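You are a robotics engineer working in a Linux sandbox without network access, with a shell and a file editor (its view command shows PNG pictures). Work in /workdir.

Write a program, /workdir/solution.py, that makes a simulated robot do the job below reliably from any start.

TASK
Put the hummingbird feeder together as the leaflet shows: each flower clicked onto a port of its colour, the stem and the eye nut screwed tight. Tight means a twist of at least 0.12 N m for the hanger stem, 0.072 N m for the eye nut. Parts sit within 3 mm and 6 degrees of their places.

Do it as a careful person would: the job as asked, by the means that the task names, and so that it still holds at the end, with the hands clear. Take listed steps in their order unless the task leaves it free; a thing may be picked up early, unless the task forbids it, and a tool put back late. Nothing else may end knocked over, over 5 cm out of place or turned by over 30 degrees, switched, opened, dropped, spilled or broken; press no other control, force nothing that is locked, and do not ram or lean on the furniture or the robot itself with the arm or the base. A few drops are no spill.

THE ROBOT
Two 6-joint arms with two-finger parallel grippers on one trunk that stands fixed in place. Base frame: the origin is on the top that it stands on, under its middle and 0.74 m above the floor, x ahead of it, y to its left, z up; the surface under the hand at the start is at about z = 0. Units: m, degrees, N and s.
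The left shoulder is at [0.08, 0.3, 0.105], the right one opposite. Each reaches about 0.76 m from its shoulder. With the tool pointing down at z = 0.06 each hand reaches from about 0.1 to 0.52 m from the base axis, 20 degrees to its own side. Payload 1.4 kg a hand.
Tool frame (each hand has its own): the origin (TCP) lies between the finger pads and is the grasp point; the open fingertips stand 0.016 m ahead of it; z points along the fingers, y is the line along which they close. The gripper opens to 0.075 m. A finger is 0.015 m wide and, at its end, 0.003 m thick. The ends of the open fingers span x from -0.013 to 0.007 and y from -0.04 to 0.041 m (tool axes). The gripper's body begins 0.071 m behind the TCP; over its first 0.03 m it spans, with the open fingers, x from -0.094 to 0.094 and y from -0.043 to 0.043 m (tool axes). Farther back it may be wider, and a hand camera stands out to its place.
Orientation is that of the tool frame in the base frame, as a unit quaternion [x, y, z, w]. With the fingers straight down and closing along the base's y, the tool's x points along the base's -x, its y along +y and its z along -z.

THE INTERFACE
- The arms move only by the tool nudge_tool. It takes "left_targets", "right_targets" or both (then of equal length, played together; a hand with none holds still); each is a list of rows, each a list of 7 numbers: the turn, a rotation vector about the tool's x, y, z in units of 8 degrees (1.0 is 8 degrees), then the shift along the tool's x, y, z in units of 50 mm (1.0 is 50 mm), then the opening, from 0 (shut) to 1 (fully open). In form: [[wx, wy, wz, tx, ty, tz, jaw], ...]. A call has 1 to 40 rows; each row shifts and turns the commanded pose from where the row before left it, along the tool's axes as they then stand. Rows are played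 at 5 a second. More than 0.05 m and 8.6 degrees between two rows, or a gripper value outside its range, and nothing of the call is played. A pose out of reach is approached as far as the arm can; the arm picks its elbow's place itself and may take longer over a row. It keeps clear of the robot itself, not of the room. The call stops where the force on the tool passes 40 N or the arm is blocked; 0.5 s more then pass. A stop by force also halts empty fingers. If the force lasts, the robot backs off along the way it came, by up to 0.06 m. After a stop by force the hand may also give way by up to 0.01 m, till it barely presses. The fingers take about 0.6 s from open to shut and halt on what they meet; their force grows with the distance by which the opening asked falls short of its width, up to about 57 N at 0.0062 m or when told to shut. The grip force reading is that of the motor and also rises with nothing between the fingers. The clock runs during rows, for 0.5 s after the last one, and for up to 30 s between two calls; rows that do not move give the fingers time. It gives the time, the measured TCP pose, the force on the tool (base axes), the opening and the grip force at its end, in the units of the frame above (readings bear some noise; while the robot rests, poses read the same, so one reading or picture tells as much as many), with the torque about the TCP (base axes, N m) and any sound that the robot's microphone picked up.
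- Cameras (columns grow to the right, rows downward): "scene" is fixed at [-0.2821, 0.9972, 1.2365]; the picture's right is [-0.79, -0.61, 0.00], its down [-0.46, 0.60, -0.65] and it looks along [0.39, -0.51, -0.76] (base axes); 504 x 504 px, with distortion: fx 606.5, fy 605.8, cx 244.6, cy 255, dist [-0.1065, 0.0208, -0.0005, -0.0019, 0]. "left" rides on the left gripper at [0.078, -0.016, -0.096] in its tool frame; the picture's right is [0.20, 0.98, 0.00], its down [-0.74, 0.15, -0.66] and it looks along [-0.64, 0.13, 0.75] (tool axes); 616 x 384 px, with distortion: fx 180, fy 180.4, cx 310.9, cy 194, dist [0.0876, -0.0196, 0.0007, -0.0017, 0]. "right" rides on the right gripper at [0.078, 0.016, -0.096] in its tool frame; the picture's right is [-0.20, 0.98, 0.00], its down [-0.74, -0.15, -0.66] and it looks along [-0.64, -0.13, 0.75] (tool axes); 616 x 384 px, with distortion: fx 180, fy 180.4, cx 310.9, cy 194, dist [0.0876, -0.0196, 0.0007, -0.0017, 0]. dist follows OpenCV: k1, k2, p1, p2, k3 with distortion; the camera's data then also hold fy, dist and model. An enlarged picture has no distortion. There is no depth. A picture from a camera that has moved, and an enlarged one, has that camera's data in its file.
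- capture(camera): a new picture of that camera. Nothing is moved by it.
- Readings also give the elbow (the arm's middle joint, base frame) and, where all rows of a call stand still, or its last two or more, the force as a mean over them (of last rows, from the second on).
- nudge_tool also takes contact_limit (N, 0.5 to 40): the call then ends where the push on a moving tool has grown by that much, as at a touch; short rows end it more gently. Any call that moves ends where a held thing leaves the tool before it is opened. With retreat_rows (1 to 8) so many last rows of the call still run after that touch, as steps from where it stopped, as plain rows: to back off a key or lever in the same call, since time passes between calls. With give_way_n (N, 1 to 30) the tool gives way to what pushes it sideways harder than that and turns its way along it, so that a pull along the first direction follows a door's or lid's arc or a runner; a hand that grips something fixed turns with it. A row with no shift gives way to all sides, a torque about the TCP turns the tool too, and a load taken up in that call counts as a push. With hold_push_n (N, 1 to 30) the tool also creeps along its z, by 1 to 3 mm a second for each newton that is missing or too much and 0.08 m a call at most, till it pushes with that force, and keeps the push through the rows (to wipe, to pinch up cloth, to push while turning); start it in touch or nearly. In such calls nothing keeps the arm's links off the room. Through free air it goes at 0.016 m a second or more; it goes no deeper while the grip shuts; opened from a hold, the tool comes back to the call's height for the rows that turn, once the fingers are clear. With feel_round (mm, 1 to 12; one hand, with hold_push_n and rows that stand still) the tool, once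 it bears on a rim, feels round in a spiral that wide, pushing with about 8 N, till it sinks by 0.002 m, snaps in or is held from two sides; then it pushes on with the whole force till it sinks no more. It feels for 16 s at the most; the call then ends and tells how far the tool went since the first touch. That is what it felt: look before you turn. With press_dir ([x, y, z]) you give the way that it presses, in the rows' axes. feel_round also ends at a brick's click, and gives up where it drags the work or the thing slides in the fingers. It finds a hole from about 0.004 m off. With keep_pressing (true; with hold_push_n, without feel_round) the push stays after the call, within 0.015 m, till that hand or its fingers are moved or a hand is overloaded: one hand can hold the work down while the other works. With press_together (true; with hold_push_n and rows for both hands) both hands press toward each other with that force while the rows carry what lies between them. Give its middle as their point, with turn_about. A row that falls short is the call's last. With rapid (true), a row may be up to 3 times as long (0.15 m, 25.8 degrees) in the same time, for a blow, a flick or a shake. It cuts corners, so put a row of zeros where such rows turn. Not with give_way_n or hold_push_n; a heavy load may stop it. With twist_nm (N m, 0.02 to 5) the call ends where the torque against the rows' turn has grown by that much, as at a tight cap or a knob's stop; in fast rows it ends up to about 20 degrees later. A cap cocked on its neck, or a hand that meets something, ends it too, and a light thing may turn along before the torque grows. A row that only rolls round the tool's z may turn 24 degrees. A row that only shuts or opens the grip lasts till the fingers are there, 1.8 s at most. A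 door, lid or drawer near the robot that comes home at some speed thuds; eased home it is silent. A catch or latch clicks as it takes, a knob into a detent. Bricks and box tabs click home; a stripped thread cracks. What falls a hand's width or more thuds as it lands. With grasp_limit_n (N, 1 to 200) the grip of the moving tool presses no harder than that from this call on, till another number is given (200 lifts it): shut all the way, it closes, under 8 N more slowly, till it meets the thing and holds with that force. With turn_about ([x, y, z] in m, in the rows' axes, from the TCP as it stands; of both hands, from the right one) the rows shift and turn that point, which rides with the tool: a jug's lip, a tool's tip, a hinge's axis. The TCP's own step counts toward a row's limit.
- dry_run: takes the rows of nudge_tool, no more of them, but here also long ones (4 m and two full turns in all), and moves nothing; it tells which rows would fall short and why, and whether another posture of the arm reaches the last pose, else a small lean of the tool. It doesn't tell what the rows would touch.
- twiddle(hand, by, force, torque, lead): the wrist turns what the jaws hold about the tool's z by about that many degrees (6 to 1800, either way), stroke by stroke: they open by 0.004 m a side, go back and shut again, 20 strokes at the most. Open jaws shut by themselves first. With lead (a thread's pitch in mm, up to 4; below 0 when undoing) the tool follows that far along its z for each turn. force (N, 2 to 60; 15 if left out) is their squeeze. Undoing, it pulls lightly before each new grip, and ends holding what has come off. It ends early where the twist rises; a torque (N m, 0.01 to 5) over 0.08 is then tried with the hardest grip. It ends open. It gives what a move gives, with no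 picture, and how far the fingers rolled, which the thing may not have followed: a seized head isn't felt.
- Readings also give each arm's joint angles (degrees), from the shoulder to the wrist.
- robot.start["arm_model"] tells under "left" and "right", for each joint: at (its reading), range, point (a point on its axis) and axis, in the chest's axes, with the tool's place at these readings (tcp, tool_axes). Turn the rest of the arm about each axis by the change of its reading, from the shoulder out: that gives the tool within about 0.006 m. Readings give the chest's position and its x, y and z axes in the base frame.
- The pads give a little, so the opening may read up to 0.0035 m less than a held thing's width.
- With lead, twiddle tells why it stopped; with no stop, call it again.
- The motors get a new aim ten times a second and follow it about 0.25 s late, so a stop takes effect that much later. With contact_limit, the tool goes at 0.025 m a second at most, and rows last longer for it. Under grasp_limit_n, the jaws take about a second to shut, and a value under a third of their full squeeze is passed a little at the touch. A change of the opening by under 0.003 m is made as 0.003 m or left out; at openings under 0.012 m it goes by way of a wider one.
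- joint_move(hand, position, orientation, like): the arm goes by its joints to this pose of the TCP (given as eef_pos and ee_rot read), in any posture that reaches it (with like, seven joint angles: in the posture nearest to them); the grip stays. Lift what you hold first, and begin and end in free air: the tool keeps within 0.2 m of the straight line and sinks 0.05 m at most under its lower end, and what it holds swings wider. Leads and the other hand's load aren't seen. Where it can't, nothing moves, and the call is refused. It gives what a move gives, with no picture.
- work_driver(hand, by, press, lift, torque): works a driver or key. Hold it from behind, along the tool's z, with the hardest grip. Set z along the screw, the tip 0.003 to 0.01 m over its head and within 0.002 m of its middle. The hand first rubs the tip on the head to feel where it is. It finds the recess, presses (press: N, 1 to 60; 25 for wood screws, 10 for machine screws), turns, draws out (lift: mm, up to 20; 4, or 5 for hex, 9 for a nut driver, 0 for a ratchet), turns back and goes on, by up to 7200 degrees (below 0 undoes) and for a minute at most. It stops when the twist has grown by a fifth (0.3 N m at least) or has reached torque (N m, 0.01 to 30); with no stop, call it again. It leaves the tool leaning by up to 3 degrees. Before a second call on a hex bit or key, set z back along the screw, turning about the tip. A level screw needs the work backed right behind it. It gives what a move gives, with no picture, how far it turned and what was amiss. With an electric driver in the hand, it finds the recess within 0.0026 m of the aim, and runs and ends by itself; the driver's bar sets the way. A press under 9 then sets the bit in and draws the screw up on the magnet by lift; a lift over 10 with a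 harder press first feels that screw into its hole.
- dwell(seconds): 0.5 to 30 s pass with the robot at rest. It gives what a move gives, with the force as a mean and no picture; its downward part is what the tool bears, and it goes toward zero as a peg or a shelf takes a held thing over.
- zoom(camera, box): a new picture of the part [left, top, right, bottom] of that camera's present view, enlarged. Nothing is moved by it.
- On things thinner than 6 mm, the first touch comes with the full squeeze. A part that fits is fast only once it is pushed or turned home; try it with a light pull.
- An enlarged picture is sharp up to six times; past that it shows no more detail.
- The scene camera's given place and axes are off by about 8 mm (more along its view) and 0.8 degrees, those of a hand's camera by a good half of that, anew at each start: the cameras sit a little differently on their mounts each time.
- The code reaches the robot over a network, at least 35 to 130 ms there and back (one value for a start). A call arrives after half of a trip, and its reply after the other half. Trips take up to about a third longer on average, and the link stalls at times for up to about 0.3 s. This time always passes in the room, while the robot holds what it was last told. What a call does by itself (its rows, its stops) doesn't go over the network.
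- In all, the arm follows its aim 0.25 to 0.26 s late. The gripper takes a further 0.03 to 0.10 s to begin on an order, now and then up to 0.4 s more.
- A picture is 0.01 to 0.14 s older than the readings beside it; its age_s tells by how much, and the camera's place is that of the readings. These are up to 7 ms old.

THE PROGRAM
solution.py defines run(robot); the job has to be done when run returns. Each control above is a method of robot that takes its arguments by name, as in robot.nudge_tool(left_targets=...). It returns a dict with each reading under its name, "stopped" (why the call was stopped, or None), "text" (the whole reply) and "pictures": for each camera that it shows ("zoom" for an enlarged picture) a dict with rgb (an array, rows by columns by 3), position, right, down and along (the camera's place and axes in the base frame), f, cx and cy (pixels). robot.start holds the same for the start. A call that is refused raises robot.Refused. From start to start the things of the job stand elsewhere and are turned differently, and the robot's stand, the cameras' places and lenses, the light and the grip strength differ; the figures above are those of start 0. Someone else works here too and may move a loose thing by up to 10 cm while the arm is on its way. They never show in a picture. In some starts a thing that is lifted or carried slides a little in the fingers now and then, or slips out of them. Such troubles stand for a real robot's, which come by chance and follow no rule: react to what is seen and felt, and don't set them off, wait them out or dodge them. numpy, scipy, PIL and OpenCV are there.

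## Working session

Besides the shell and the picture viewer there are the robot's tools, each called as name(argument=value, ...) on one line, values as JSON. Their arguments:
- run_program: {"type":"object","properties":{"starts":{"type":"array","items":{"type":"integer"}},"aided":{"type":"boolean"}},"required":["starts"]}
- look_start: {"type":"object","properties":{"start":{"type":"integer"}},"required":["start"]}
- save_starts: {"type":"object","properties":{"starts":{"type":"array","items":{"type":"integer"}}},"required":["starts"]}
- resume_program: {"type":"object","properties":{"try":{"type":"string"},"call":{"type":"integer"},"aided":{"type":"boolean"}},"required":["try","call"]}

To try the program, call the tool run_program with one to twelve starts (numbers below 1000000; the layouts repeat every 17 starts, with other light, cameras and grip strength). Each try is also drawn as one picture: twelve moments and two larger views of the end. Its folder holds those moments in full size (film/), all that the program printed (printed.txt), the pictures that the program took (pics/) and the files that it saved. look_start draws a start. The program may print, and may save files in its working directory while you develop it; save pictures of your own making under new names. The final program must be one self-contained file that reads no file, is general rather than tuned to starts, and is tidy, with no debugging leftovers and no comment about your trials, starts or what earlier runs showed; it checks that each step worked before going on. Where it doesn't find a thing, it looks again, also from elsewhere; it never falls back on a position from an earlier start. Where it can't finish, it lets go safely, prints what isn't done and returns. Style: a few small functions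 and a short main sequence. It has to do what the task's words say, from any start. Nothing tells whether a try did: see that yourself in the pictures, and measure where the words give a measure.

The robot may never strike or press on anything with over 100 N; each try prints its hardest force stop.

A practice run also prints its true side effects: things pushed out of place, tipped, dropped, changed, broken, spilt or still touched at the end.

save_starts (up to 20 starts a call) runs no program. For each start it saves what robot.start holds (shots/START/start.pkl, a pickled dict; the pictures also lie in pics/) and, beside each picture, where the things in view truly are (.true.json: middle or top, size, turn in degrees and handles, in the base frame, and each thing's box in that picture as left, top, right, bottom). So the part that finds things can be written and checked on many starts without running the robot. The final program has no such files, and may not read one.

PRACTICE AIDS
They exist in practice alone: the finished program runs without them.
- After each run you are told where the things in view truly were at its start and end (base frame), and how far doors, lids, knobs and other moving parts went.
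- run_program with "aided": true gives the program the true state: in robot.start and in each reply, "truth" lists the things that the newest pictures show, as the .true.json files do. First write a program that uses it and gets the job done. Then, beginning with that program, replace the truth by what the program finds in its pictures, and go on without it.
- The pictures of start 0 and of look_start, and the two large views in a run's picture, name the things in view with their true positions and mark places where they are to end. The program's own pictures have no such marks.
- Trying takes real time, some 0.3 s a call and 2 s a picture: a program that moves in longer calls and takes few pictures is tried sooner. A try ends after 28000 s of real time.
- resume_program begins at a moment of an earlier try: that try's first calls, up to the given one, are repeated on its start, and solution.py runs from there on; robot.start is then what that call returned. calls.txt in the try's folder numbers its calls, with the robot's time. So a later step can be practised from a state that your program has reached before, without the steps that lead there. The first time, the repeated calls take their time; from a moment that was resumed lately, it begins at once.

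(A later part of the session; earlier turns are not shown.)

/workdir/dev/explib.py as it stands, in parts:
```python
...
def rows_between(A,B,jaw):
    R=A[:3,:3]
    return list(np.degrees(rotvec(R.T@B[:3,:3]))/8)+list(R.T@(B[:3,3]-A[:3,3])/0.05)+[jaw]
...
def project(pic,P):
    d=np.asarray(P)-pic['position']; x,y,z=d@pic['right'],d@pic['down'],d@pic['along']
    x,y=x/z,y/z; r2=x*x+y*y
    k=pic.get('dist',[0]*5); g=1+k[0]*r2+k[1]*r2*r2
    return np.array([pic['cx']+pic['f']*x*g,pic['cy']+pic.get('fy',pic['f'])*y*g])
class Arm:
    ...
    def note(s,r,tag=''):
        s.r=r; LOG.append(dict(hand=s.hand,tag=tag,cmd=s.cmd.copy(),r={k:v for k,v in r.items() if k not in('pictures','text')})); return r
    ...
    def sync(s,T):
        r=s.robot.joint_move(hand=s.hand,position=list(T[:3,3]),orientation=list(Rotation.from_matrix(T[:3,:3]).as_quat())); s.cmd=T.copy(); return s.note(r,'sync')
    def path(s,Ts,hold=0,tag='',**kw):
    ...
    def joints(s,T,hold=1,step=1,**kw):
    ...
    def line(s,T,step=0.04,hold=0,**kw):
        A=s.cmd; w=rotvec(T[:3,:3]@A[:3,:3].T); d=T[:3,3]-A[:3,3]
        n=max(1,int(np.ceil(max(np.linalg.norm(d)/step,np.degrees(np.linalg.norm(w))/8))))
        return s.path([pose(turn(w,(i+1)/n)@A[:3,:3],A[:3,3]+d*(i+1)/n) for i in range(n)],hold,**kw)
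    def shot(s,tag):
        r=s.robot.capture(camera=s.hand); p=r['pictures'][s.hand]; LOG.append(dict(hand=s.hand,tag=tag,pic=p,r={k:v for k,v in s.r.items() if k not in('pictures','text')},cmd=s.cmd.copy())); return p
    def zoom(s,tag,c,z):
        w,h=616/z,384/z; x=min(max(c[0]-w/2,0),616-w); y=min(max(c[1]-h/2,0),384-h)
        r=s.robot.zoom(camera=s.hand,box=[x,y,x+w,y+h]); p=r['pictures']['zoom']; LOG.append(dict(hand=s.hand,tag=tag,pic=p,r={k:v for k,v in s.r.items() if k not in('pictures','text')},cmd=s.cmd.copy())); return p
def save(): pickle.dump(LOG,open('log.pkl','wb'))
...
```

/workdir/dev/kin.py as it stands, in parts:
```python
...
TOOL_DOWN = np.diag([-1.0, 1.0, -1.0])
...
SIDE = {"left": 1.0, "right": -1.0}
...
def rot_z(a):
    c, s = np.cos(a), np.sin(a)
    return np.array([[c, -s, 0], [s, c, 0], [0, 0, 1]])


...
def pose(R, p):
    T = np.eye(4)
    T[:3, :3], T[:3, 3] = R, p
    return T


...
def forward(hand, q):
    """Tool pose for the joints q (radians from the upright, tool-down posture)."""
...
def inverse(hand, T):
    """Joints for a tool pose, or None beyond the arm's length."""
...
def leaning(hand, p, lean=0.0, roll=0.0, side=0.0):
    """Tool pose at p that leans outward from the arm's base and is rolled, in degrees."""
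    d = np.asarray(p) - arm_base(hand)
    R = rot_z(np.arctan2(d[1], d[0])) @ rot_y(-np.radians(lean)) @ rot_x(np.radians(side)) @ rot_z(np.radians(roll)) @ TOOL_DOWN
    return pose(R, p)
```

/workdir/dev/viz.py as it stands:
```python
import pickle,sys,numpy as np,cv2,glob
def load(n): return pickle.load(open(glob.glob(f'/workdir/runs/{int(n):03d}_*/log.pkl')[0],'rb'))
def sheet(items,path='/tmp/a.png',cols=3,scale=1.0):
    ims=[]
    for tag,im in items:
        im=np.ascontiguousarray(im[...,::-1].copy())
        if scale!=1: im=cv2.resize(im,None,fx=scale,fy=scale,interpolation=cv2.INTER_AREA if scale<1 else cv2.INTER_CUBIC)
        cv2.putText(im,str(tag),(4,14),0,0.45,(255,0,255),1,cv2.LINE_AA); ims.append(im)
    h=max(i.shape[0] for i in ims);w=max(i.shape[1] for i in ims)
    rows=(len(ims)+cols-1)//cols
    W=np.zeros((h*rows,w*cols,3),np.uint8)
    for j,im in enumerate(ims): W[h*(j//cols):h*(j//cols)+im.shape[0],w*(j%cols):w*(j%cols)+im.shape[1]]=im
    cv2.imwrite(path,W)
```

View /tmp/a.png

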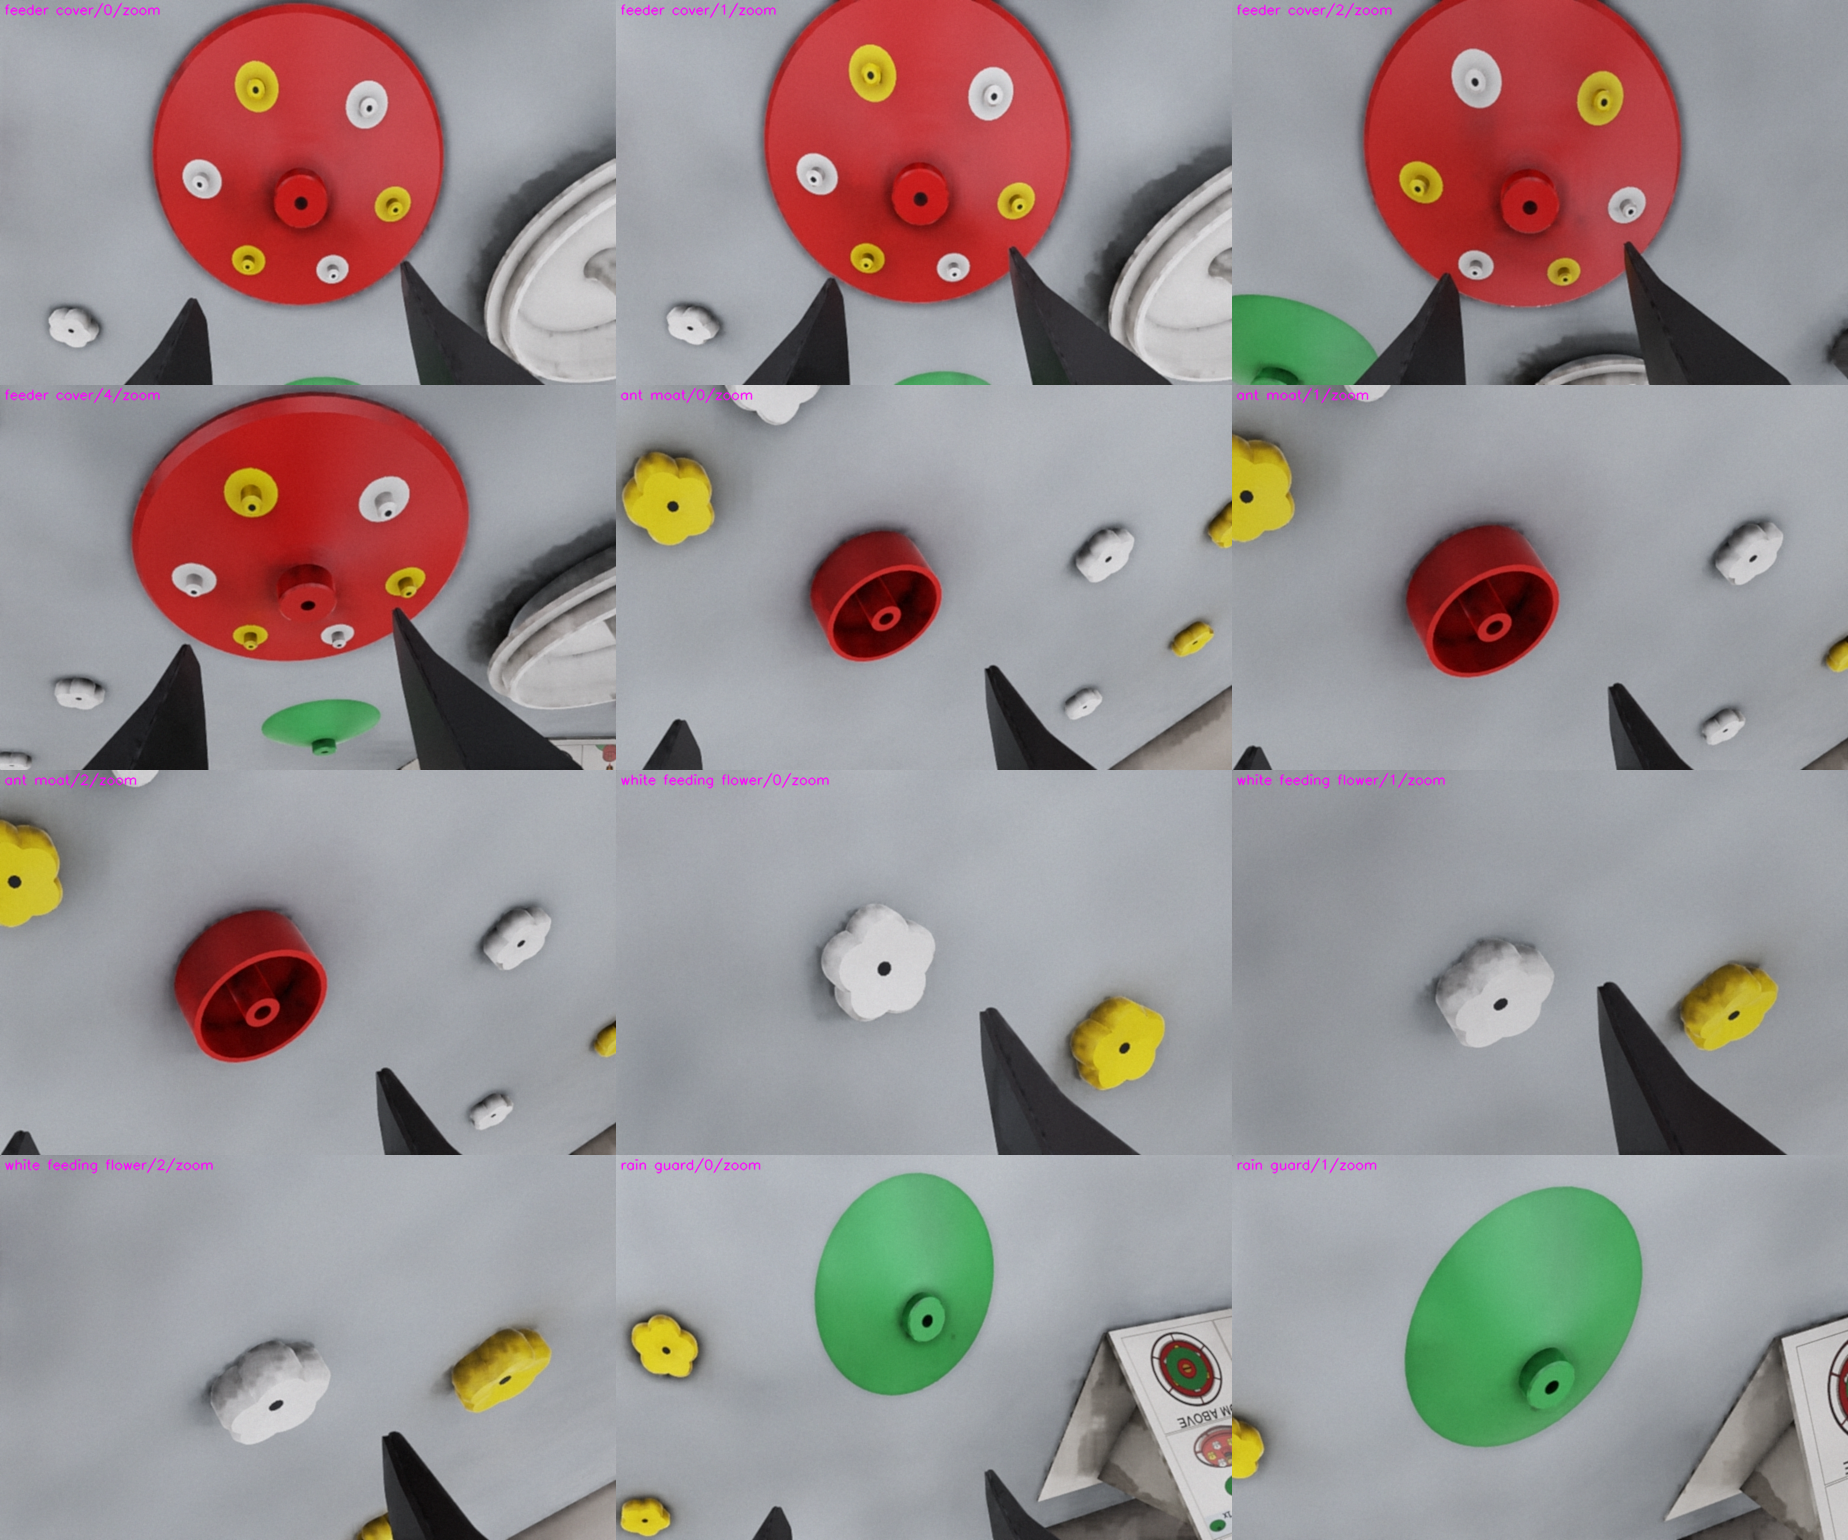

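View /tmp/b.png

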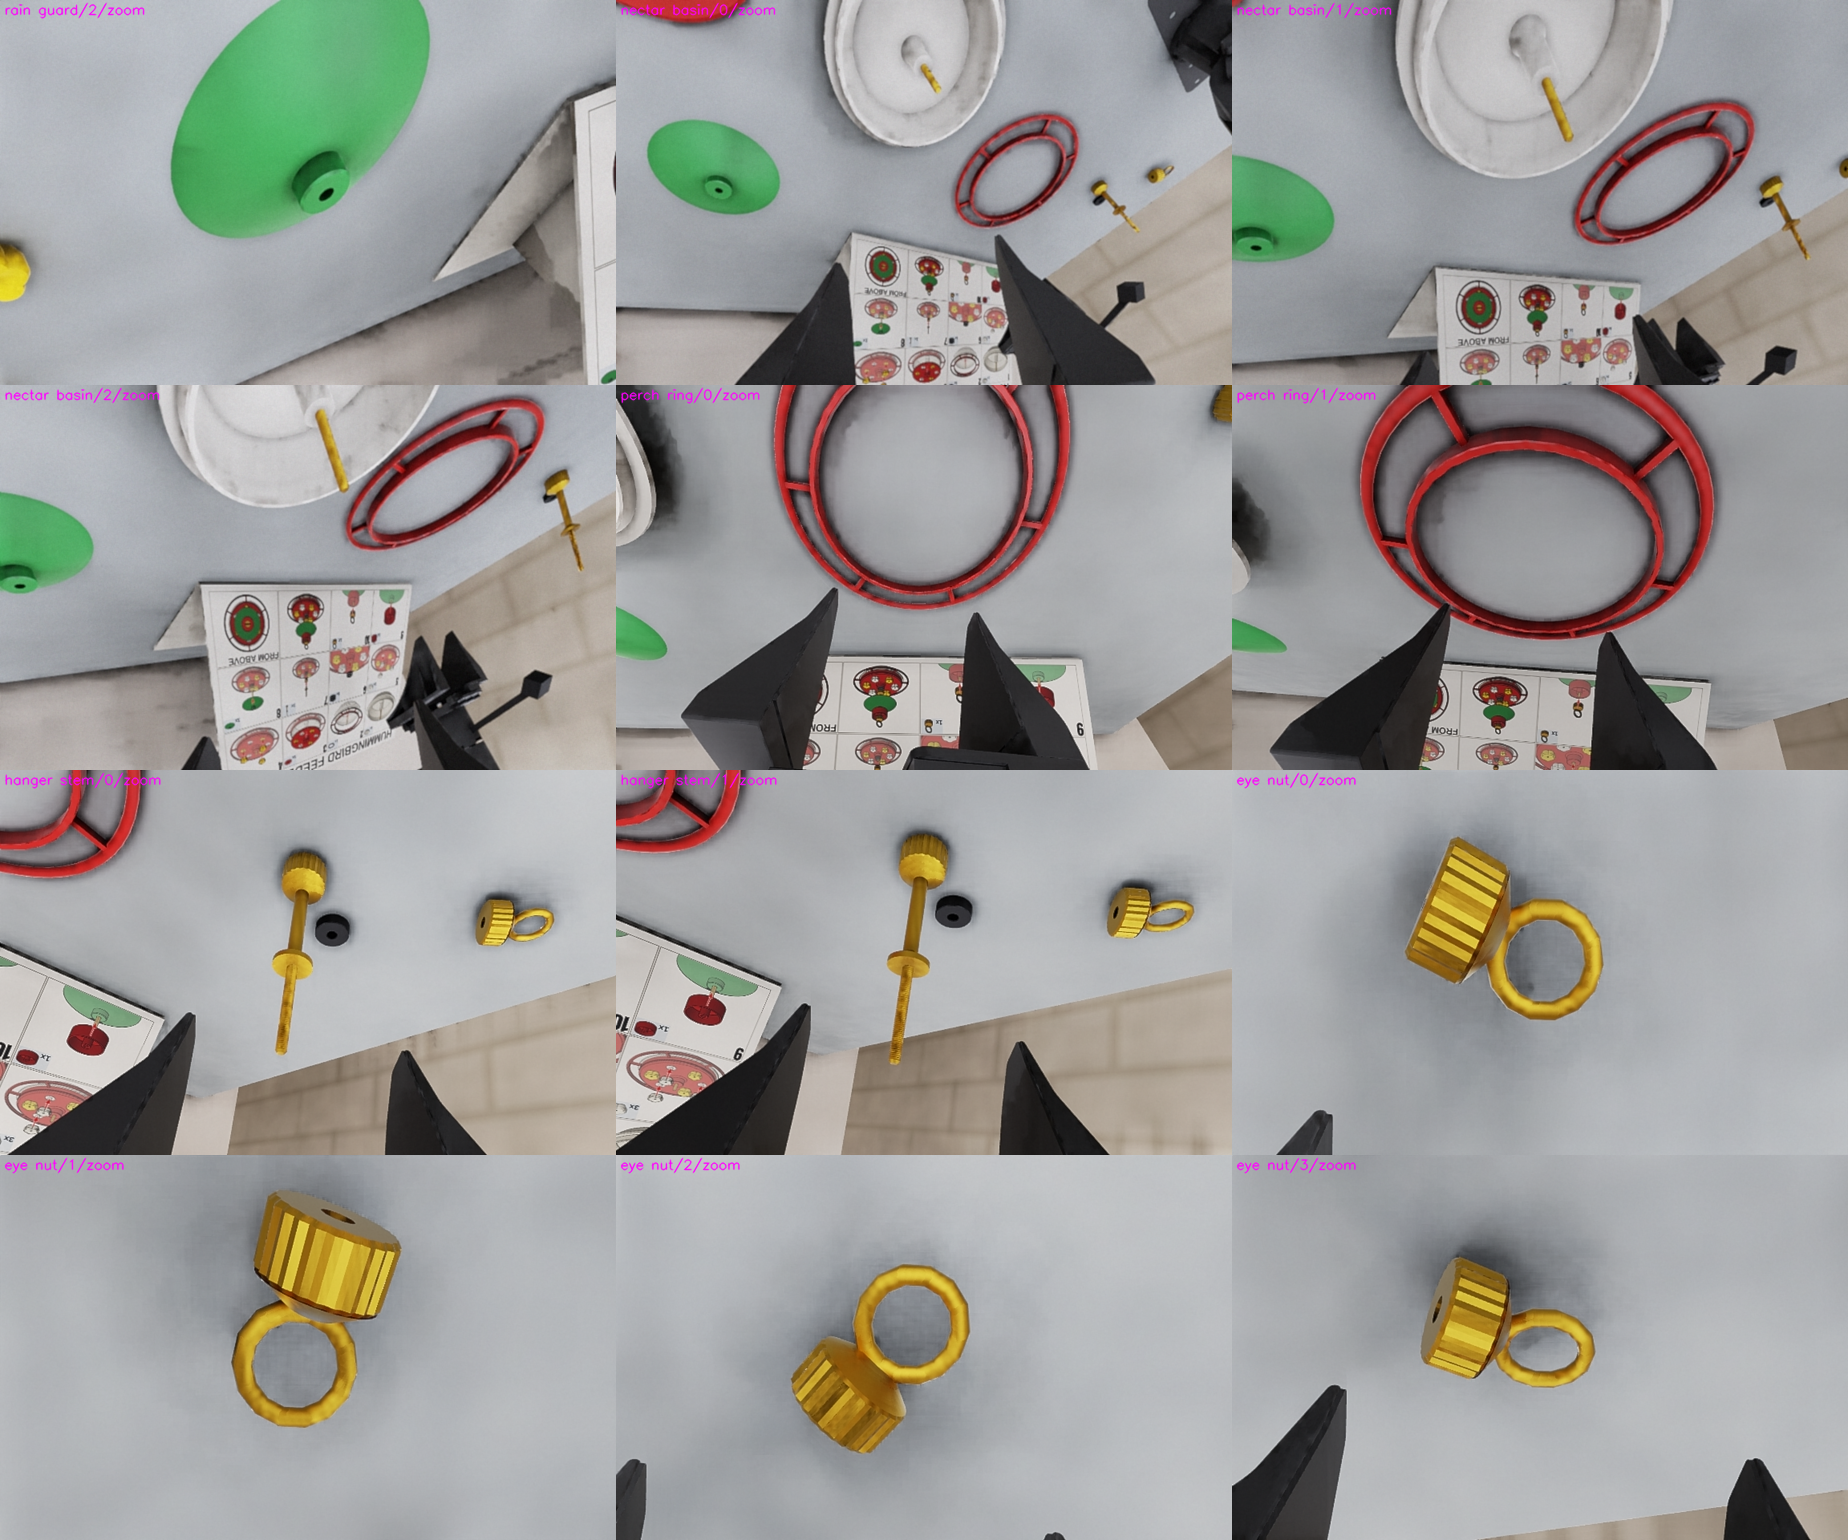

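```bash
cd /workdir/dev; python3 - <<'EOF'
from viz import *
from kin import *
np.set_printoptions(precision=1,suppress=True,linewidth=200)
L=load(4)
prev={}
for e in L:
    if 'pic' in e: continue
    h=e['hand'];r=e['r'];s=SIDE[h]
    j=r[h+'_joint angles']; q=np.array([-s*j[0],j[1],j[3]-90,j[4]-90,s*(j[5]-90),s*j[6]])
    qc=np.degrees(inverse(h,e['cmd']))
    d=np.sign(np.round(qc-prev.get(h,qc),0)); prev[h]=qc
    print(h[0],'%5.1f'%r['time_s'],qc,'err',q-qc,''.join('+' if x>0 else '-' if x<0 else '0' for x in d),(np.array(r[h+'_eef_pos'])-e['cmd'][:3,3])*1e3)
EOF
```

```text
l   0.9 [ -0.8  13.2  -5.6 -19.6  -0.   -0. ] err [ 0.1  0.  -0.9  1.8 -0.4  0.8] 000000 [-3.9 -0.7  3.9]
r   1.9 [-38.1  -2.4   9.8 -19.4   0.    0. ] err [ 0.2  0.  -0.8  1.  -0.   3.7] 000000 [-2.2 -1.   3.3]
r   4.5 [ 26.  -21.7  15.5 -18.8  -0.    0. ] err [ 0.1  0.9 -1.3  0.4 -0.4 -0.9] +-++00 [2.8 1.1 3.1]
r   6.3 [ 26.   -1.4  19.1 -17.8  -0.   -0. ] err [-0.4 -0.5 -0.5 -0.5  0.1 -0.4] 0+++00 [4.1 1.2 3.6]
r   7.7 [ 26.    4.3  22.5 -26.8  -0.    0. ] err [-0.3 -0.4 -0.6  0.8  0.1 -0.4] 0++-00 [ 0.2 -0.5  4.2]
r  10.7 [ 38.3  -1.3  28.3 -27.   -0.   47.7] err [-0.2  0.7 -0.3  0.2  0.1 -0.7] +-+00+ [ 0.4 -0.1 -1.4]
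r  15.1 [ 13.6  -1.3  28.3 -27.   -0.  -47.7] err [0.4 0.3 0.2 0.2 0.1 0.7] -0000- [-2.6  0.7 -1.5]
r  18.1 [ 26.  -32.4  50.1 -42.6  -0.    0. ] err [-0.9  1.7 -1.6  1.3 -0.4 -2.5] +-+-0+ [ 1.4 -1.6  2. ]
r  19.1 [ 48.3 -19.1  41.5 -31.6  -3.8  68. ] err [-23.1 -11.6   7.1  -9.8   3.5 -70. ] ++-+-+ [ -1.1 -36.1  -3.7]
r  22.7 [  3.7 -19.1  41.5 -31.6   3.8 -68. ] err [ 14.  -34.1  21.6  -3.   -0.4 -28.1] -000+- [-61.7  36.  -13.7]
r  26.3 [ 26.   17.3   9.6 -12.   -0.    0. ] err [  4.6 -21.9  23.  -16.1   6.7 -19.4] ++-+-+ [-58.2  27.6  -9.9]
r  28.5 [ 26.  -17.9  13.2 -20.2  -0.   -0. ] err [ 22.1 -25.8  18.3  -4.2 -15.7 -32.3] 0-+-00 [-79.7  12.4  -8.7]
r  30.7 [-27.  -13.5  10.  -21.6   0.    0. ] err [-42.5 -27.4  27.1   4.4  23.   19.9] -+--00 [-138.6   12.6  -51.7]
r  31.5 [-27.    8.9  19.2 -28.1  -0.    0. ] err [-37.5 -47.6  21.5   8.6  22.3  17.3] 0++-00 [-129.8   21.7   64.9]
r  32.4 [-27.  -27.   51.1 -49.2  -0.   -0. ] err [-37.4 -11.7 -10.4  29.3  22.1  17.1] 0-+-00 [-83.9  -3.1  69.6]
r  33.4 [-27.  -47.   65.6 -58.6   0.    0. ] err [-37.4   8.3 -24.9  38.7  22.1  17. ] 0-+-00 [-74.1  -8.1  76.5]
r  34.8 [-27.  -26.2  17.9 -16.8  -0.   -0. ] err [-37.    7.4  -5.6  13.   19.6  19. ] 0+-+00 [-63.8 -46.4   2.9]
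r  36.6 [ -5.7   7.7 -10.  -22.7   0.    0. ] err [-26.3  -1.9   0.3   9.2  19.5   7.1] ++--00 [-64.1 -88.2   9.1]
r  38.4 [ -5.7  31.1  -6.  -25.1  -0.    0. ] err [-17.3  -8.    7.6   4.9  17.3   5.3] 0++-00 [-55.5 -42.8  29.1]
r  40.4 [ -5.7  -1.   35.7 -59.7   0.    0. ] err [-19.   -7.3   1.7  10.9  17.8  -0.2] 0-+-00 [-52.  -31.9  23.4]
r  42.0 [ -5.7 -13.7  54.  -80.2  -0.   -0. ] err [-19.3 -10.6  -0.1  15.4  17.7  -4.4] 0-+-00 [-51.2 -27.4  26.1]
r  43.9 [ -5.7  -4.5   2.5 -23.1  -0.   -0. ] err [-29.3  -0.7  -3.3  11.2  20.2   8.6] 0+-+00 [-57.1 -78.6  18.6]
r  45.9 [ 22.4  33.6 -46.1 -12.5  -0.   -0. ] err [-21.7  -7.4  -5.7   7.5  19.7   0.9] ++-+00 [  -9.5 -112.7   81.1]
r  47.5 [ 22.4  44.5 -37.5 -17.1  -0.   -0. ] err [-16.7 -12.4   2.3   5.7  17.7   0.4] 0++-00 [ -9.  -81.8  87.3]
r  49.2 [ 22.4  13.   15.9 -59.    0.    0. ] err [-16.6 -12.1  -0.6   8.7  16.3  -5.6] 0-+-00 [-10.9 -66.7  75.5]
r  51.0 [ 22.4  -0.6  38.9 -83.2  -0.   -0. ] err [-15.9 -15.   -1.2  11.2  13.6 -10.1] 0-+-00 [-14.2 -61.3  75.4]
r  52.8 [ 22.4  13.8 -17.3 -21.5  -0.   -0. ] err [-23.9  -8.4  -4.2   8.4  19.4   1.6] 0+-+00 [ -17.  -102.3   70.1]
r  54.8 [ 56.9   9.9 -12.6 -22.3  -0.    0. ] err [-17.9 -10.1 -13.3  11.1  13.   -1.5] +-+-00 [ 23.5 -77.6 116.1]
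r  56.2 [ 56.9  22.7 -18.4 -14.3  -0.   -0. ] err [-15.5 -12.9 -10.3   9.8  11.9  -1.5] 0+-+00 [ 23.3 -64.  121.4]
r  58.3 [ 56.9  -9.1  26.4 -47.3  -0.   -0. ] err [-14.6 -14.3  -9.5  10.8  10.2  -5. ] 0-+-00 [ 15.4 -47.2 111.3]
r  60.0 [ 56.9 -29.9  46.6 -61.7   0.    0. ] err [-12.3 -14.8 -10.5  11.6   6.5  -8.4] 0-+-00 [  7.1 -41.1 108.2]
r  63.3 [ 68.6  12.8  -3.4 -19.2  -2.   58.5] err [-11.9 -13.4 -12.6  10.3   7.6  -4.3] ++-+-+ [ 22.2 -54.4 124.1]
r  68.1 [ 45.2  12.8  -3.4 -19.2   2.  -58.5] err [-17.2 -13.3  -8.2  10.4  13.7   1.5] -000+- [ 14.7 -64.4 118.6]
r  70.9 [ 52.3   5.8  -7.8 -23.    0.   -0. ] err [-19.5  -9.9 -11.6  12.   14.5  -2.5] +----+ [ 12.5 -79.5 103.1]
r  73.7 [-22.6 -13.7  10.2 -21.5  -0.   -0. ] err [-31.6   5.7  -5.3  12.4  19.3  12.4] --++00 [-66.8 -61.4   1.9]
l  75.1 [-12.1  -8.7   6.2 -22.6   0.    0. ] err [-0.3  0.6 -1.5  1.7 -0.3  0.4] --+-00 [-2.  -2.7  3.8]
l  76.7 [-12.1   7.6   9.6 -22.2   0.   -0. ] err [-0.2 -0.5 -0.9  1.1 -0.2  0.4] 0++000 [-1.6 -1.9  6.4]
l  78.5 [-12.1 -22.9  44.2 -46.4   0.    0. ] err [-0.2  0.4 -0.9  1.3 -0.2  0.4] 0-+-00 [-1.1 -1.6  2.5]
l  80.1 [-12.1 -20.1  14.5 -19.4   0.   -0. ] err [ 0.4 -0.8  0.7 -0.9 -0.3  0.1] 0+-+00 [0.7 0.3 0.3]
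l  82.1 [ 34.2 -29.1  19.3 -15.2  -0.   -0. ] err [-0.6  0.2 -0.6 -0.7  0.6  0.4] +-++00 [4.3 1.8 3.4]
l  83.5 [ 34.2 -37.7  36.8 -29.1  -0.   -0. ] err [-0.2  0.6 -0.7  1.   0.4  0.3] 0-+-00 [-1.5 -0.5  0.8]
l  84.6 [ 34.2 -56.   56.3 -45.2   0.    0. ] err [ -0.1   9.5 -10.4   9.2   0.3   0.3] 0-+-00 [-3.7 -2.6 19.4]
l  86.0 [ 34.2 -51.2  52.3 -46.1   0.    0. ] err [-0.   8.5 -8.9  9.3  0.2  0.2] 0+--00 [-5.9 -3.5 11.2]
l  87.6 [ 34.2 -26.1  17.9 -16.8  -0.   -0. ] err [  0.5   9.9 -10.7   7.2  -0.3  -0.1] 0+-+00 [11.5  9.3 14.2]
l  89.2 [ 64.7  -7.    4.8 -22.8   0.    0. ] err [ -2.9   8.5 -10.7   9.9   4.    0.6] ++--00 [5.2 1.8 5. ]
l  91.0 [ 64.7  15.4  11.2 -26.6  -0.    0. ] err [-1.3  4.4 -7.9  9.5  3.5  0.6] 0++-00 [-4.  -0.7 15.3]
l  94.4 [ 79.5   4.5  24.2 -28.7  -0.   65.2] err [-2.3  4.1 -7.9 10.3  4.7  1.4] +-+-0+ [-3.5 -4.6 14.9]
l 100.0 [ 49.9   4.5  24.2 -28.7  -0.  -65.2] err [-0.4  4.8 -7.3  9.7  2.4  1.6] -0000- [-7.7 -1.5 14. ]
l 103.4 [ 64.7 -18.9  46.5 -52.5   0.    0. ] err [-2.1  4.4 -8.7 11.4  3.6 -0.6] +-+-0+ [-5.  -5.  18.4]
l 105.0 [ 64.7 -17.6  13.  -20.3   0.    0. ] err [ -3.5   8.2 -11.4   8.4   4.1   1.3] 0+-+00 [ 8.   7.  17.7]
l 109.2 [-57.1  10.3 -13.1 -22.3   0.    0. ] err [  6.1   3.7 -14.5  11.1  -9.2  -2.1] -+--00 [10.5  9.9 42.3]
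l 110.6 [-57.1  23.1 -19.  -14.1   0.    0. ] err [  4.7   3.  -14.2  11.3  -8.7  -2.6] 0+-+00 [ 5.7  4.4 43.6]
l 112.3 [-57.1  -8.7  26.1 -47.4  -0.   -0. ] err [  5.3   1.1 -10.9  11.1  -9.   -1.7] 0-+-00 [ 2.7  3.  43.5]
l 115.6 [-45.4  13.2  -3.9 -19.1  -2.   58.5] err [  4.    2.  -10.5   9.8  -7.3  -3.6] ++-+-+ [ 2.3  5.  40.7]
l 120.4 [-68.7  13.2  -3.9 -19.1   2.  -58.5] err [  4.8   1.5 -12.4  10.6  -8.7  -2.5] -000+- [ 4.5  2.5 41.5]
l 123.2 [-61.7   6.1  -8.2 -22.9  -0.   -0. ] err [  6.    4.7 -14.5  12.4  -9.   -3.6] +----+ [ 9.  10.3 36.5]
l 124.5 [-61.7   6.1  -8.2 -22.9  -0.   -0. ] err [  6.    4.7 -14.6  12.3  -9.   -3.3] 000000 [ 8.9 10.1 36.7]
l 126.3 [-61.7   6.1  -8.2 -22.9  -0.   -0. ] err [  6.    4.7 -14.7  12.3  -9.   -2.9] 000000 [ 9.1  9.7 37.3]
l 128.1 [-61.7   6.1  -8.2 -22.9  -0.   -0. ] err [  6.    4.6 -14.7  12.2  -9.   -2.9] 000000 [ 9.2  9.5 37.6]
l 130.3 [-61.7   6.1  -8.2 -22.9  -0.   -0. ] err [  6.    4.6 -14.7  12.2  -9.   -2.9] 000000 [ 9.5  9.2 37.8]
```

```bash
cd /workdir/dev; cat > e2.py <<'EOF'
def run(robot):
    L,R=Arm(robot,'left'),Arm(robot,'right')
    def both(Q,hold=0,tag='',**kw):
        rows={}
        for A in (L,R):
            T=A.cmd; rr=[]
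            for q in Q:
                qq=np.array(q)*([1,1,1,1,1,1] if A is L else [-1,1,1,1,-1,-1])
                B=forward(A.hand,np.radians(qq)); rr.append([float(x) for x in rows_between(T,B,A.jaw)]); T=B
            rr+=[[0]*6+[A.jaw]]*hold
            rows[A.hand+'_targets']=rr; A.cmd=T
        r=robot.nudge_tool(**rows,**kw); L.note(r,tag); R.note(r,tag); return r
    try:
        q0=np.array([-20,5,0,-25,0,0.])
        for A in (L,R):
            A.sync(forward(A.hand,np.radians(q0*([1,1,1,1,1,1] if A is L else [-1,1,1,1,-1,-1]))))
        both([q0],3,'rest')
        d=np.array([1,1,-1,1,1,1.]);q=q0.copy()
        for i in range(12): q=q+0.25*d; both([q],0,'up')
        for i in range(18): q=q-0.25*d; both([q],0,'down')
        for amp in (2,2,2,4,4,-2,-2,-4,-4):
            both([q0-amp*d*.5,q0-amp*d,q0-amp*d,q0-amp*d*.5,q0],0,f'back{amp}')
            both([q0],1,'rest')
        for amp in (1.5,1.5,2.5,2.5):
            both([q0+d*amp*(1-i/8)*(-1)**i for i in range(9)],1,f'dither{amp}')
            both([q0+3*d],1,'away')
        for amp in (1.5,1.5):
            both([q0+d*amp*(1-(i//2)/5)*(-1)**(i//2) for i in range(11)],1,f'slowdither{amp}')
            both([q0+3*d],1,'away')
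        q1=np.array([40,-10,10,-25,0,60.])
        both([q+(q1-q)*s for s in (.1,.3,.5,.7,.9,1)],0,'rapid',rapid=True); both([q1],1,'rest')
        r=both([q1+(q0-q1)*s for s in (.1,.3,.5,.7,.9,1)],1,'rapid',rapid=True); print(r['text']); both([q0],1,'rest')
        # self collision
        q2=np.array([34,-56,56,-45,0,0.]); r=L.joints(forward('left',np.radians(q2))); print(r['text']); print(r.keys())
        L.sync(leaning('left',[.15,.08,.08],0,0)); 
        T=L.cmd.copy(); T[2,3]=0.03; L.line(T,hold=1)
        T=T.copy(); T[2,3]=-0.01; r=L.line(T,step=.005,contact_limit=3); print(r['text'])
        for i in range(2): r=L.path([L.cmd],hold=2); print(r['left_eef_pos'],r['left_mean force'])
        L.shot('touch')
        T=T.copy(); T[2,3]+=0.03; r=L.line(T,hold=2); print(r['left_eef_pos'],r['left_mean force'])
    finally:
        save()
EOF
cat kin.py explib.py e2.py > ../solution.py
```

```text
(no output)
```

run_program(starts=[12])

```text
start 12: the program crashed; ended at 59 s after 56 calls; force stops 0; side effects: none; picture: runs/005_start12/film.png
truly, at the start (base frame, m): nectar basin middle [0.255, -0.001, 0.042], turned -175.0 degrees; perch ring middle [0.317, 0.245, 0.006], turned 171.0 degrees; feeder cover middle [0.259, -0.203, 0.011], turned -173.0 degrees; sealing ring middle [0.272, 0.476, 0.004], turned -14.0 degrees; rain guard middle [0.462, -0.134, 0.014], turned -155.0 degrees; ant moat middle [0.266, -0.405, 0.013], turned -117.0 degrees; yellow feeding flower middle [0.166, -0.403, 0.006], turned 158.0 degrees; white feeding flower middle [0.176, -0.351, 0.006], turned 109.0 degrees; yellow feeding flower middle [0.463, -0.277, 0.006], turned 107.0 degrees; white feeding flower middle [0.536, -0.425, 0.006], turned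 153.0 degrees; yellow feeding flower middle [0.571, -0.339, 0.006], turned -66.0 degrees; white feeding flower middle [0.388, -0.333, 0.006], turned -42.0 degrees; hanger stem middle [0.254, 0.432, 0.061], turned -83.0 degrees; eye nut middle [0.172, 0.537, 0.013], turned -134.0 degrees; leaflet middle [0.599, 0.249, 0.133], turned -90.0 degrees
truly, at the end (base frame, m): nectar basin middle [0.255, -0.001, 0.042], turned -175.0 degrees; perch ring middle [0.317, 0.245, 0.006], turned 171.0 degrees; feeder cover middle [0.259, -0.203, 0.011], turned -173.0 degrees; sealing ring middle [0.272, 0.476, 0.004], turned -14.0 degrees; rain guard middle [0.462, -0.134, 0.014], turned -155.0 degrees; ant moat middle [0.266, -0.405, 0.013], turned -117.0 degrees; white feeding flower middle [0.176, -0.351, 0.006], turned 109.0 degrees; yellow feeding flower middle [0.463, -0.277, 0.006], turned 107.0 degrees; white feeding flower middle [0.536, -0.425, 0.006], turned 153.0 degrees; yellow feeding flower middle [0.571, -0.339, 0.006], turned -66.0 degrees; white feeding flower middle [0.388, -0.333, 0.006], turned -42.0 degrees; hanger stem middle [0.254, 0.432, 0.061], turned -83.0 degrees; eye nut middle [0.172, 0.537, 0.013], turned -134.0 degrees; leaflet middle [0.599, 0.249, 0.133], turned -90.0 degrees
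Traceback (most recent call last):
  File "solution.py", line 173, in run
    both([q0+d*amp*(1-i/8)*(-1)**i for i in range(9)],1,f'dither{amp}')
    ~~~~^^^^^^^^^^^^^^^^^^^^^^^^^^^^^^^^^^^^^^^^^^^^^^^^^^^^^^^^^^^^^^^
  File "solution.py", line 160, in both
    r=robot.nudge_tool(**rows,**kw); L.note(r,tag); R.note(r,tag); return r
Refused: row 2 steps farther than a row can; nothing moved
```

```bash
cd /workdir/dev; grep -v "^right\|chest\|elbow" ../runs/005*/printed.txt; python3 - <<'EOF'
from viz import *
from kin import *
np.set_printoptions(precision=1,suppress=True,linewidth=200,formatter={'float':lambda x:'%4.1f'%x})
L=[e for e in load(5) if 'pic' not in e]
out={}
for e in L:
    h=e['hand'];r=e['r'];s=SIDE[h]
    j=r[h+'_joint angles']; q=np.array([-s*j[0],j[1],j[3]-90,j[4]-90,s*(j[5]-90),s*j[6]])
    qc=np.degrees(inverse(h,e['cmd'])); m=np.array([s,1,1,1,s,s])
    if h=='left': print('\n%5.1f %-9s'%(r['time_s'],e['tag'][:9]),'%5.2f'%(qc[0]+20),end=' ')
    print((q-qc)*m,(np.array(r[h+'_eef_pos'])-e['cmd'][:3,3])*1e3 if h=='left' else '',end=' ')
EOF
```

```text
Traceback (most recent call last):
  File "solution.py", line 173, in run
    both([q0+d*amp*(1-i/8)*(-1)**i for i in range(9)],1,f'dither{amp}')
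    ~~~~^^^^^^^^^^^^^^^^^^^^^^^^^^^^^^^^^^^^^^^^^^^^^^^^^^^^^^^^^^^^^^^
  File "solution.py", line 160, in both
    r=robot.nudge_tool(**rows,**kw); L.note(r,tag); R.note(r,tag); return r
Refused: row 2 steps farther than a row can; nothing moved

  1.0 sync      -0.00 [-0.2 -0.3 -1.3  2.0 -0.5  0.5] [-4.7 -1.3  7.3] [ 0.0  1.3  0.8  0.9 -0.2 -1.7]  
  3.8 rest      -0.00 [-0.2 -0.3 -0.8  0.9 -0.5  0.4] [-2.3 -2.3  4.9] [-0.1  1.1  0.8  0.5 -0.1 -0.6]  
  4.6 up         0.25 [-0.2 -0.6 -0.4  0.6 -0.7  0.1] [-2.7 -2.9  5.3] [-0.4  0.8  1.0  0.2 -0.3 -0.8]  
  5.4 up         0.50 [-0.2 -0.7 -0.3  0.4 -0.6 -0.0] [-2.4 -2.4  4.7] [-0.4  0.6  1.1 -0.0 -0.6 -0.7]  
  6.2 up         0.75 [-0.2 -0.7 -0.1  0.2 -0.5 -0.2] [-2.0 -2.0  4.1] [-0.4  0.4  1.0 -0.3 -0.7 -0.7]  
  7.0 up         1.00 [-0.3 -0.8  0.2 -0.1 -0.4 -0.5] [-2.0 -2.1  3.5] [-0.5  0.1  1.0 -0.5 -0.6 -0.7]  
  7.8 up         1.25 [-0.1 -0.8  0.5 -0.3 -0.5 -0.7] [-1.6 -1.9  2.5] [-0.6 -0.1  1.0 -0.8 -0.5 -0.7]  
  8.7 up         1.50 [-0.3 -0.9  0.7 -0.6 -0.4 -0.8] [-1.5 -2.2  1.9] [-0.4 -0.4  1.2 -0.8 -0.6 -0.7]  
  9.4 up         1.75 [-0.4 -1.2  0.9 -0.8 -0.5 -0.8] [-1.7 -2.3  2.2] [-0.4 -0.7  1.1 -0.7 -0.5 -0.8]  
 10.2 up         2.00 [-0.2 -1.0  1.0 -0.7 -0.6 -0.9] [-2.3 -1.7  1.0] [-0.3 -0.8  0.9 -0.6 -0.7 -0.8]  
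 11.0 up         2.25 [-0.2 -1.0  1.1 -0.7 -0.5 -1.0] [-2.6 -1.7  0.7] [-0.4 -0.8  1.0 -0.6 -0.5 -0.8]  
 11.8 up         2.50 [-0.2 -0.9  1.1 -0.7 -0.7 -0.9] [-2.6 -1.7 -0.0] [-0.3 -1.1  1.3 -0.8 -0.7 -0.9]  
 12.7 up         2.75 [-0.2 -0.8  0.8 -0.6 -0.5 -0.9] [-1.8 -1.8  0.6] [-0.4 -1.0  1.3 -0.8 -0.7 -0.8]  
 13.5 up         3.00 [ 0.1 -1.1  1.1 -0.7 -0.7 -1.0] [-2.3 -0.0  1.0] [-0.5 -0.9  1.3 -0.8 -0.6 -0.6]  
 14.2 down       2.75 [ 0.2 -0.8  0.8 -0.4 -0.5 -0.7] [-1.9  1.5  0.7] [-0.2 -0.6  0.8 -0.4 -0.3 -0.2]  
 15.0 down       2.50 [ 0.3 -0.6  0.6 -0.2 -0.2 -0.5] [-1.6  2.2  0.5] [-0.1 -0.4  0.6 -0.2 -0.1 -0.0]  
 15.8 down       2.25 [ 0.4 -0.3  0.3  0.1 -0.0 -0.3] [-1.0  3.4  0.1] [ 0.1 -0.1  0.3  0.1  0.2  0.1]  
 16.6 down       2.00 [ 0.4 -0.2  0.2  0.3  0.2  0.0] [-1.2  3.2  0.0] [ 0.2  0.1 -0.0  0.3  0.3  0.4]  
 17.4 down       1.75 [ 0.1  0.0 -0.1  0.6  0.5  0.3] [-1.2  2.6 -0.3] [ 0.4  0.3 -0.3  0.6  0.5  0.7]  
 18.3 down       1.50 [ 0.3  0.3 -0.3  0.6  0.6  0.4] [-0.5  3.2 -0.4] [ 0.2  0.6 -0.5  0.8  0.6  0.8]  
 19.1 down       1.25 [ 0.4  0.6 -0.5  0.8  0.3  0.5] [ 0.1  3.4 -0.6] [ 0.4  0.9 -0.7  0.7  0.5  0.8]  
 19.9 down       1.00 [ 0.2  0.8 -0.8  1.1  0.6  0.8] [-0.1  2.5 -1.0] [ 0.4  1.0 -0.5  0.6  0.7  0.5]  
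 20.6 down       0.75 [ 0.4  1.1 -0.7  0.8  0.5  0.8] [ 1.2  3.6 -2.9] [ 0.4  1.3 -0.8  0.7  0.5  0.7]  
 21.5 down       0.50 [ 0.4  1.0 -0.5  0.9  0.5  0.4] [ 0.5  3.7 -3.2] [ 0.3  1.4 -0.9  0.7  0.6  0.9]  
 22.3 down       0.25 [ 0.4  1.2 -0.7  1.0  0.5  0.5] [ 0.8  2.9 -3.7] [ 0.4  1.2 -0.8  0.6  0.8  0.8]  
 23.1 down      -0.00 [ 0.3  1.0 -0.4  0.8  0.5  0.7] [ 0.1  2.7 -3.8] [ 0.2  1.5 -1.1  0.9  0.9  0.6]  
 23.9 down      -0.25 [ 0.4  0.8 -0.2  0.6  0.5  0.6] [ 0.5  3.0 -3.6] [ 0.3  1.2 -1.0  1.0  0.7  0.7]  
 24.7 down      -0.50 [ 0.2  1.1 -0.5  0.7  0.6  0.9] [ 0.6  2.6 -3.9] [-0.0  1.3 -1.0  0.8  0.9  1.0]  
 25.5 down      -0.75 [ 0.3  1.3 -0.7  0.9  0.7  0.9] [ 1.1  2.9 -4.2] [ 0.2  1.2 -0.7  0.6  0.7  0.8]  
 26.3 down      -1.00 [ 0.3  1.1 -1.0  1.0  0.5  0.6] [ 1.1  2.4 -1.7] [ 0.5  1.2 -0.8  0.6  0.8  0.8]  
 27.1 down      -1.25 [ 0.2  1.2 -0.9  1.0  0.7  0.7] [ 1.0  2.4 -2.8] [ 0.2  1.1 -0.7  0.7  0.8  0.7]  
 28.0 down      -1.50 [ 0.2  1.2 -1.0  1.1  0.7  0.7] [ 1.4  2.3 -2.4] [ 0.2  1.2 -0.8  0.8  0.8  1.0]  
 29.5 back2     -0.00 [-0.1 -1.1  1.3 -0.7 -0.6 -1.0] [-3.3 -0.7  0.1] [-0.3 -0.7  1.2 -0.7 -0.8 -0.7]  
 30.5 rest      -0.00 [-0.1 -1.1  1.2 -0.6 -0.5 -0.9] [-3.2 -0.5  0.4] [-0.3 -0.7  1.2 -0.6 -0.8 -0.7]  
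 32.1 back2     -0.00 [ 0.1 -0.8  0.8 -0.6 -0.8 -1.1] [-1.5 -0.5  1.0] [-0.7 -0.9  1.2 -0.6 -0.4 -0.5]  
 33.1 rest      -0.00 [ 0.1 -0.8  0.8 -0.5 -0.7 -1.1] [-1.7 -0.1  1.1] [-0.6 -0.9  1.1 -0.5 -0.3 -0.4]  
 34.9 back2     -0.00 [ 0.1 -1.0  1.3 -0.9 -0.9 -1.0] [-2.1 -0.2 -0.4] [-0.1 -0.8  0.9 -0.7 -0.8 -0.8]  
 35.9 rest      -0.00 [ 0.1 -1.0  1.3 -0.8 -0.6 -0.9] [-2.2  0.4 -0.3] [-0.1 -0.8  0.9 -0.6 -0.7 -0.7]  
 37.5 back4     -0.00 [ 0.0 -0.5  0.7 -1.0 -0.8 -1.1] [ 0.3 -1.6 -0.1] [-0.2 -0.7  0.8 -0.9 -0.8 -1.2]  
 38.5 rest      -0.00 [ 0.0 -0.5  0.7 -0.6 -0.7 -0.9] [-1.0 -0.9 -0.4] [-0.2 -0.6  0.6 -0.4 -0.5 -0.5]  
 40.1 back4     -0.00 [-0.1 -0.7  0.9 -1.2 -0.9 -1.0] [ 0.2 -2.8 -0.2] [ 0.0 -0.8  0.9 -0.9 -0.8 -1.3]  
 41.1 rest      -0.00 [-0.1 -0.7  0.9 -0.9 -0.7 -0.6] [-0.9 -2.0 -0.7] [ 0.1 -0.8  0.8 -0.4 -0.5 -1.0]  
 42.8 back-2    -0.00 [ 0.7  0.8 -0.2  0.7  0.2  0.3] [ 0.2  4.1 -4.0] [ 0.7  1.1 -0.8  0.9  0.4  0.6]  
 43.8 rest      -0.00 [ 0.6  0.8 -0.2  0.4  0.1  0.2] [ 0.9  3.8 -3.7] [ 0.4  1.1 -0.7  0.8  0.4  0.4]  
 45.5 back-2    -0.00 [ 0.3  0.9 -0.6  0.8  0.4  0.7] [ 0.4  2.1 -2.2] [ 0.2  1.3 -1.1  0.7  0.4  0.7]  
 46.5 rest      -0.00 [ 0.2  0.9 -0.2  0.6  0.4  0.7] [ 0.0  2.1 -4.0] [ 0.2  1.3 -1.1  0.7  0.4  0.7]  
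 48.1 back-4    -0.00 [ 0.0  1.6 -1.0  1.0  0.7  1.2] [ 1.0  0.6 -4.6] [ 0.6  1.7 -1.6  1.5  0.6  0.9]  
 49.1 rest      -0.00 [-0.1  1.5 -1.0  0.8  0.3  0.7] [ 1.7 -0.5 -3.9] [ 0.5  1.6 -1.6  1.1  0.4  0.5]  
 50.7 back-4    -0.00 [ 0.3  1.0 -0.2  0.8  0.7  1.1] [-0.4  2.9 -5.3] [ 0.4  1.1 -0.3  0.6  0.8  0.9]  
 51.7 rest      -0.00 [ 0.3  1.0 -0.2  0.3  0.3  0.5] [ 1.0  1.9 -4.5] [ 0.3  1.1 -0.2  0.3  0.5  0.5]  
 54.3 dither1.5 -0.00 [-0.1  0.8 -0.1  0.2  0.2  0.4] [ 0.0 -0.7 -4.3] [ 0.0  0.6  0.1  0.0  0.2  0.1]  
 55.2 away       3.00 [-0.2 -0.7  1.0 -0.8 -0.7 -0.7] [-1.5 -2.6 -0.6] [-0.2 -0.8  1.2 -0.9 -0.7 -0.8]  
 57.8 dither1.5 -0.00 [-0.1  0.9 -0.2  0.4  0.1  0.3] [-0.5 -0.4 -4.5] [-0.1  0.8  0.3  0.1  0.3  0.4]  
 58.8 away       3.00 [-0.3 -1.0  1.5 -1.3 -0.7 -0.6] [-1.9 -3.0 -0.9] [-0.4 -0.9  1.0 -0.9 -0.6 -0.9]  
```

```bash
cd /workdir/dev; python3 - <<'EOF'
s=open('e2.py').read()
a=s.index("        for i in range(12)"); b=s.index("        q1=np.array")
s=s[:a]+s[b:]
s=s.replace("        # self collision","""        R.sync(leaning('right',[.28,-.05,.12],60,0)); L.sync(pose(rot_z(0.0)@TOOL_DOWN,[.27,.06,.09]))
        p=R.shot('grip/side'); R.zoom('grip/sidez',project(p,[.29,.06,.14]),1.6)
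        L.jaw=.33; L.path([L.cmd],hold=3); R.zoom('grip/sidez',project(p,[.27,.06,.10]),3)
        L.sync(pose(rot_z(-1.3)@TOOL_DOWN,[.27,.06,.10]))
        R.zoom('grip/front',project(p,[.27,.06,.14]),1.6);R.zoom('grip/frontz',project(p,[.27,.06,.10]),3)
        L.jaw=1; L.path([L.cmd],hold=3);R.zoom('grip/front',project(p,[.27,.06,.14]),1.6)
        R.sync(leaning('right',[.3,-.3,.15],20,0)); L.sync(leaning('left',[.3,.3,.15],20,0))
        # self collision""").replace("L.sync(leaning('left',[.15,.08,.08],0,0)); ","L.sync(leaning('left',[.2,.2,.15],10,0)); L.sync(leaning('left',[.14,.10,.08],0,0)); ")
open('e2.py','w').write(s)
EOF
cat kin.py explib.py e2.py > ../solution.py
```

```text
(no output)
```

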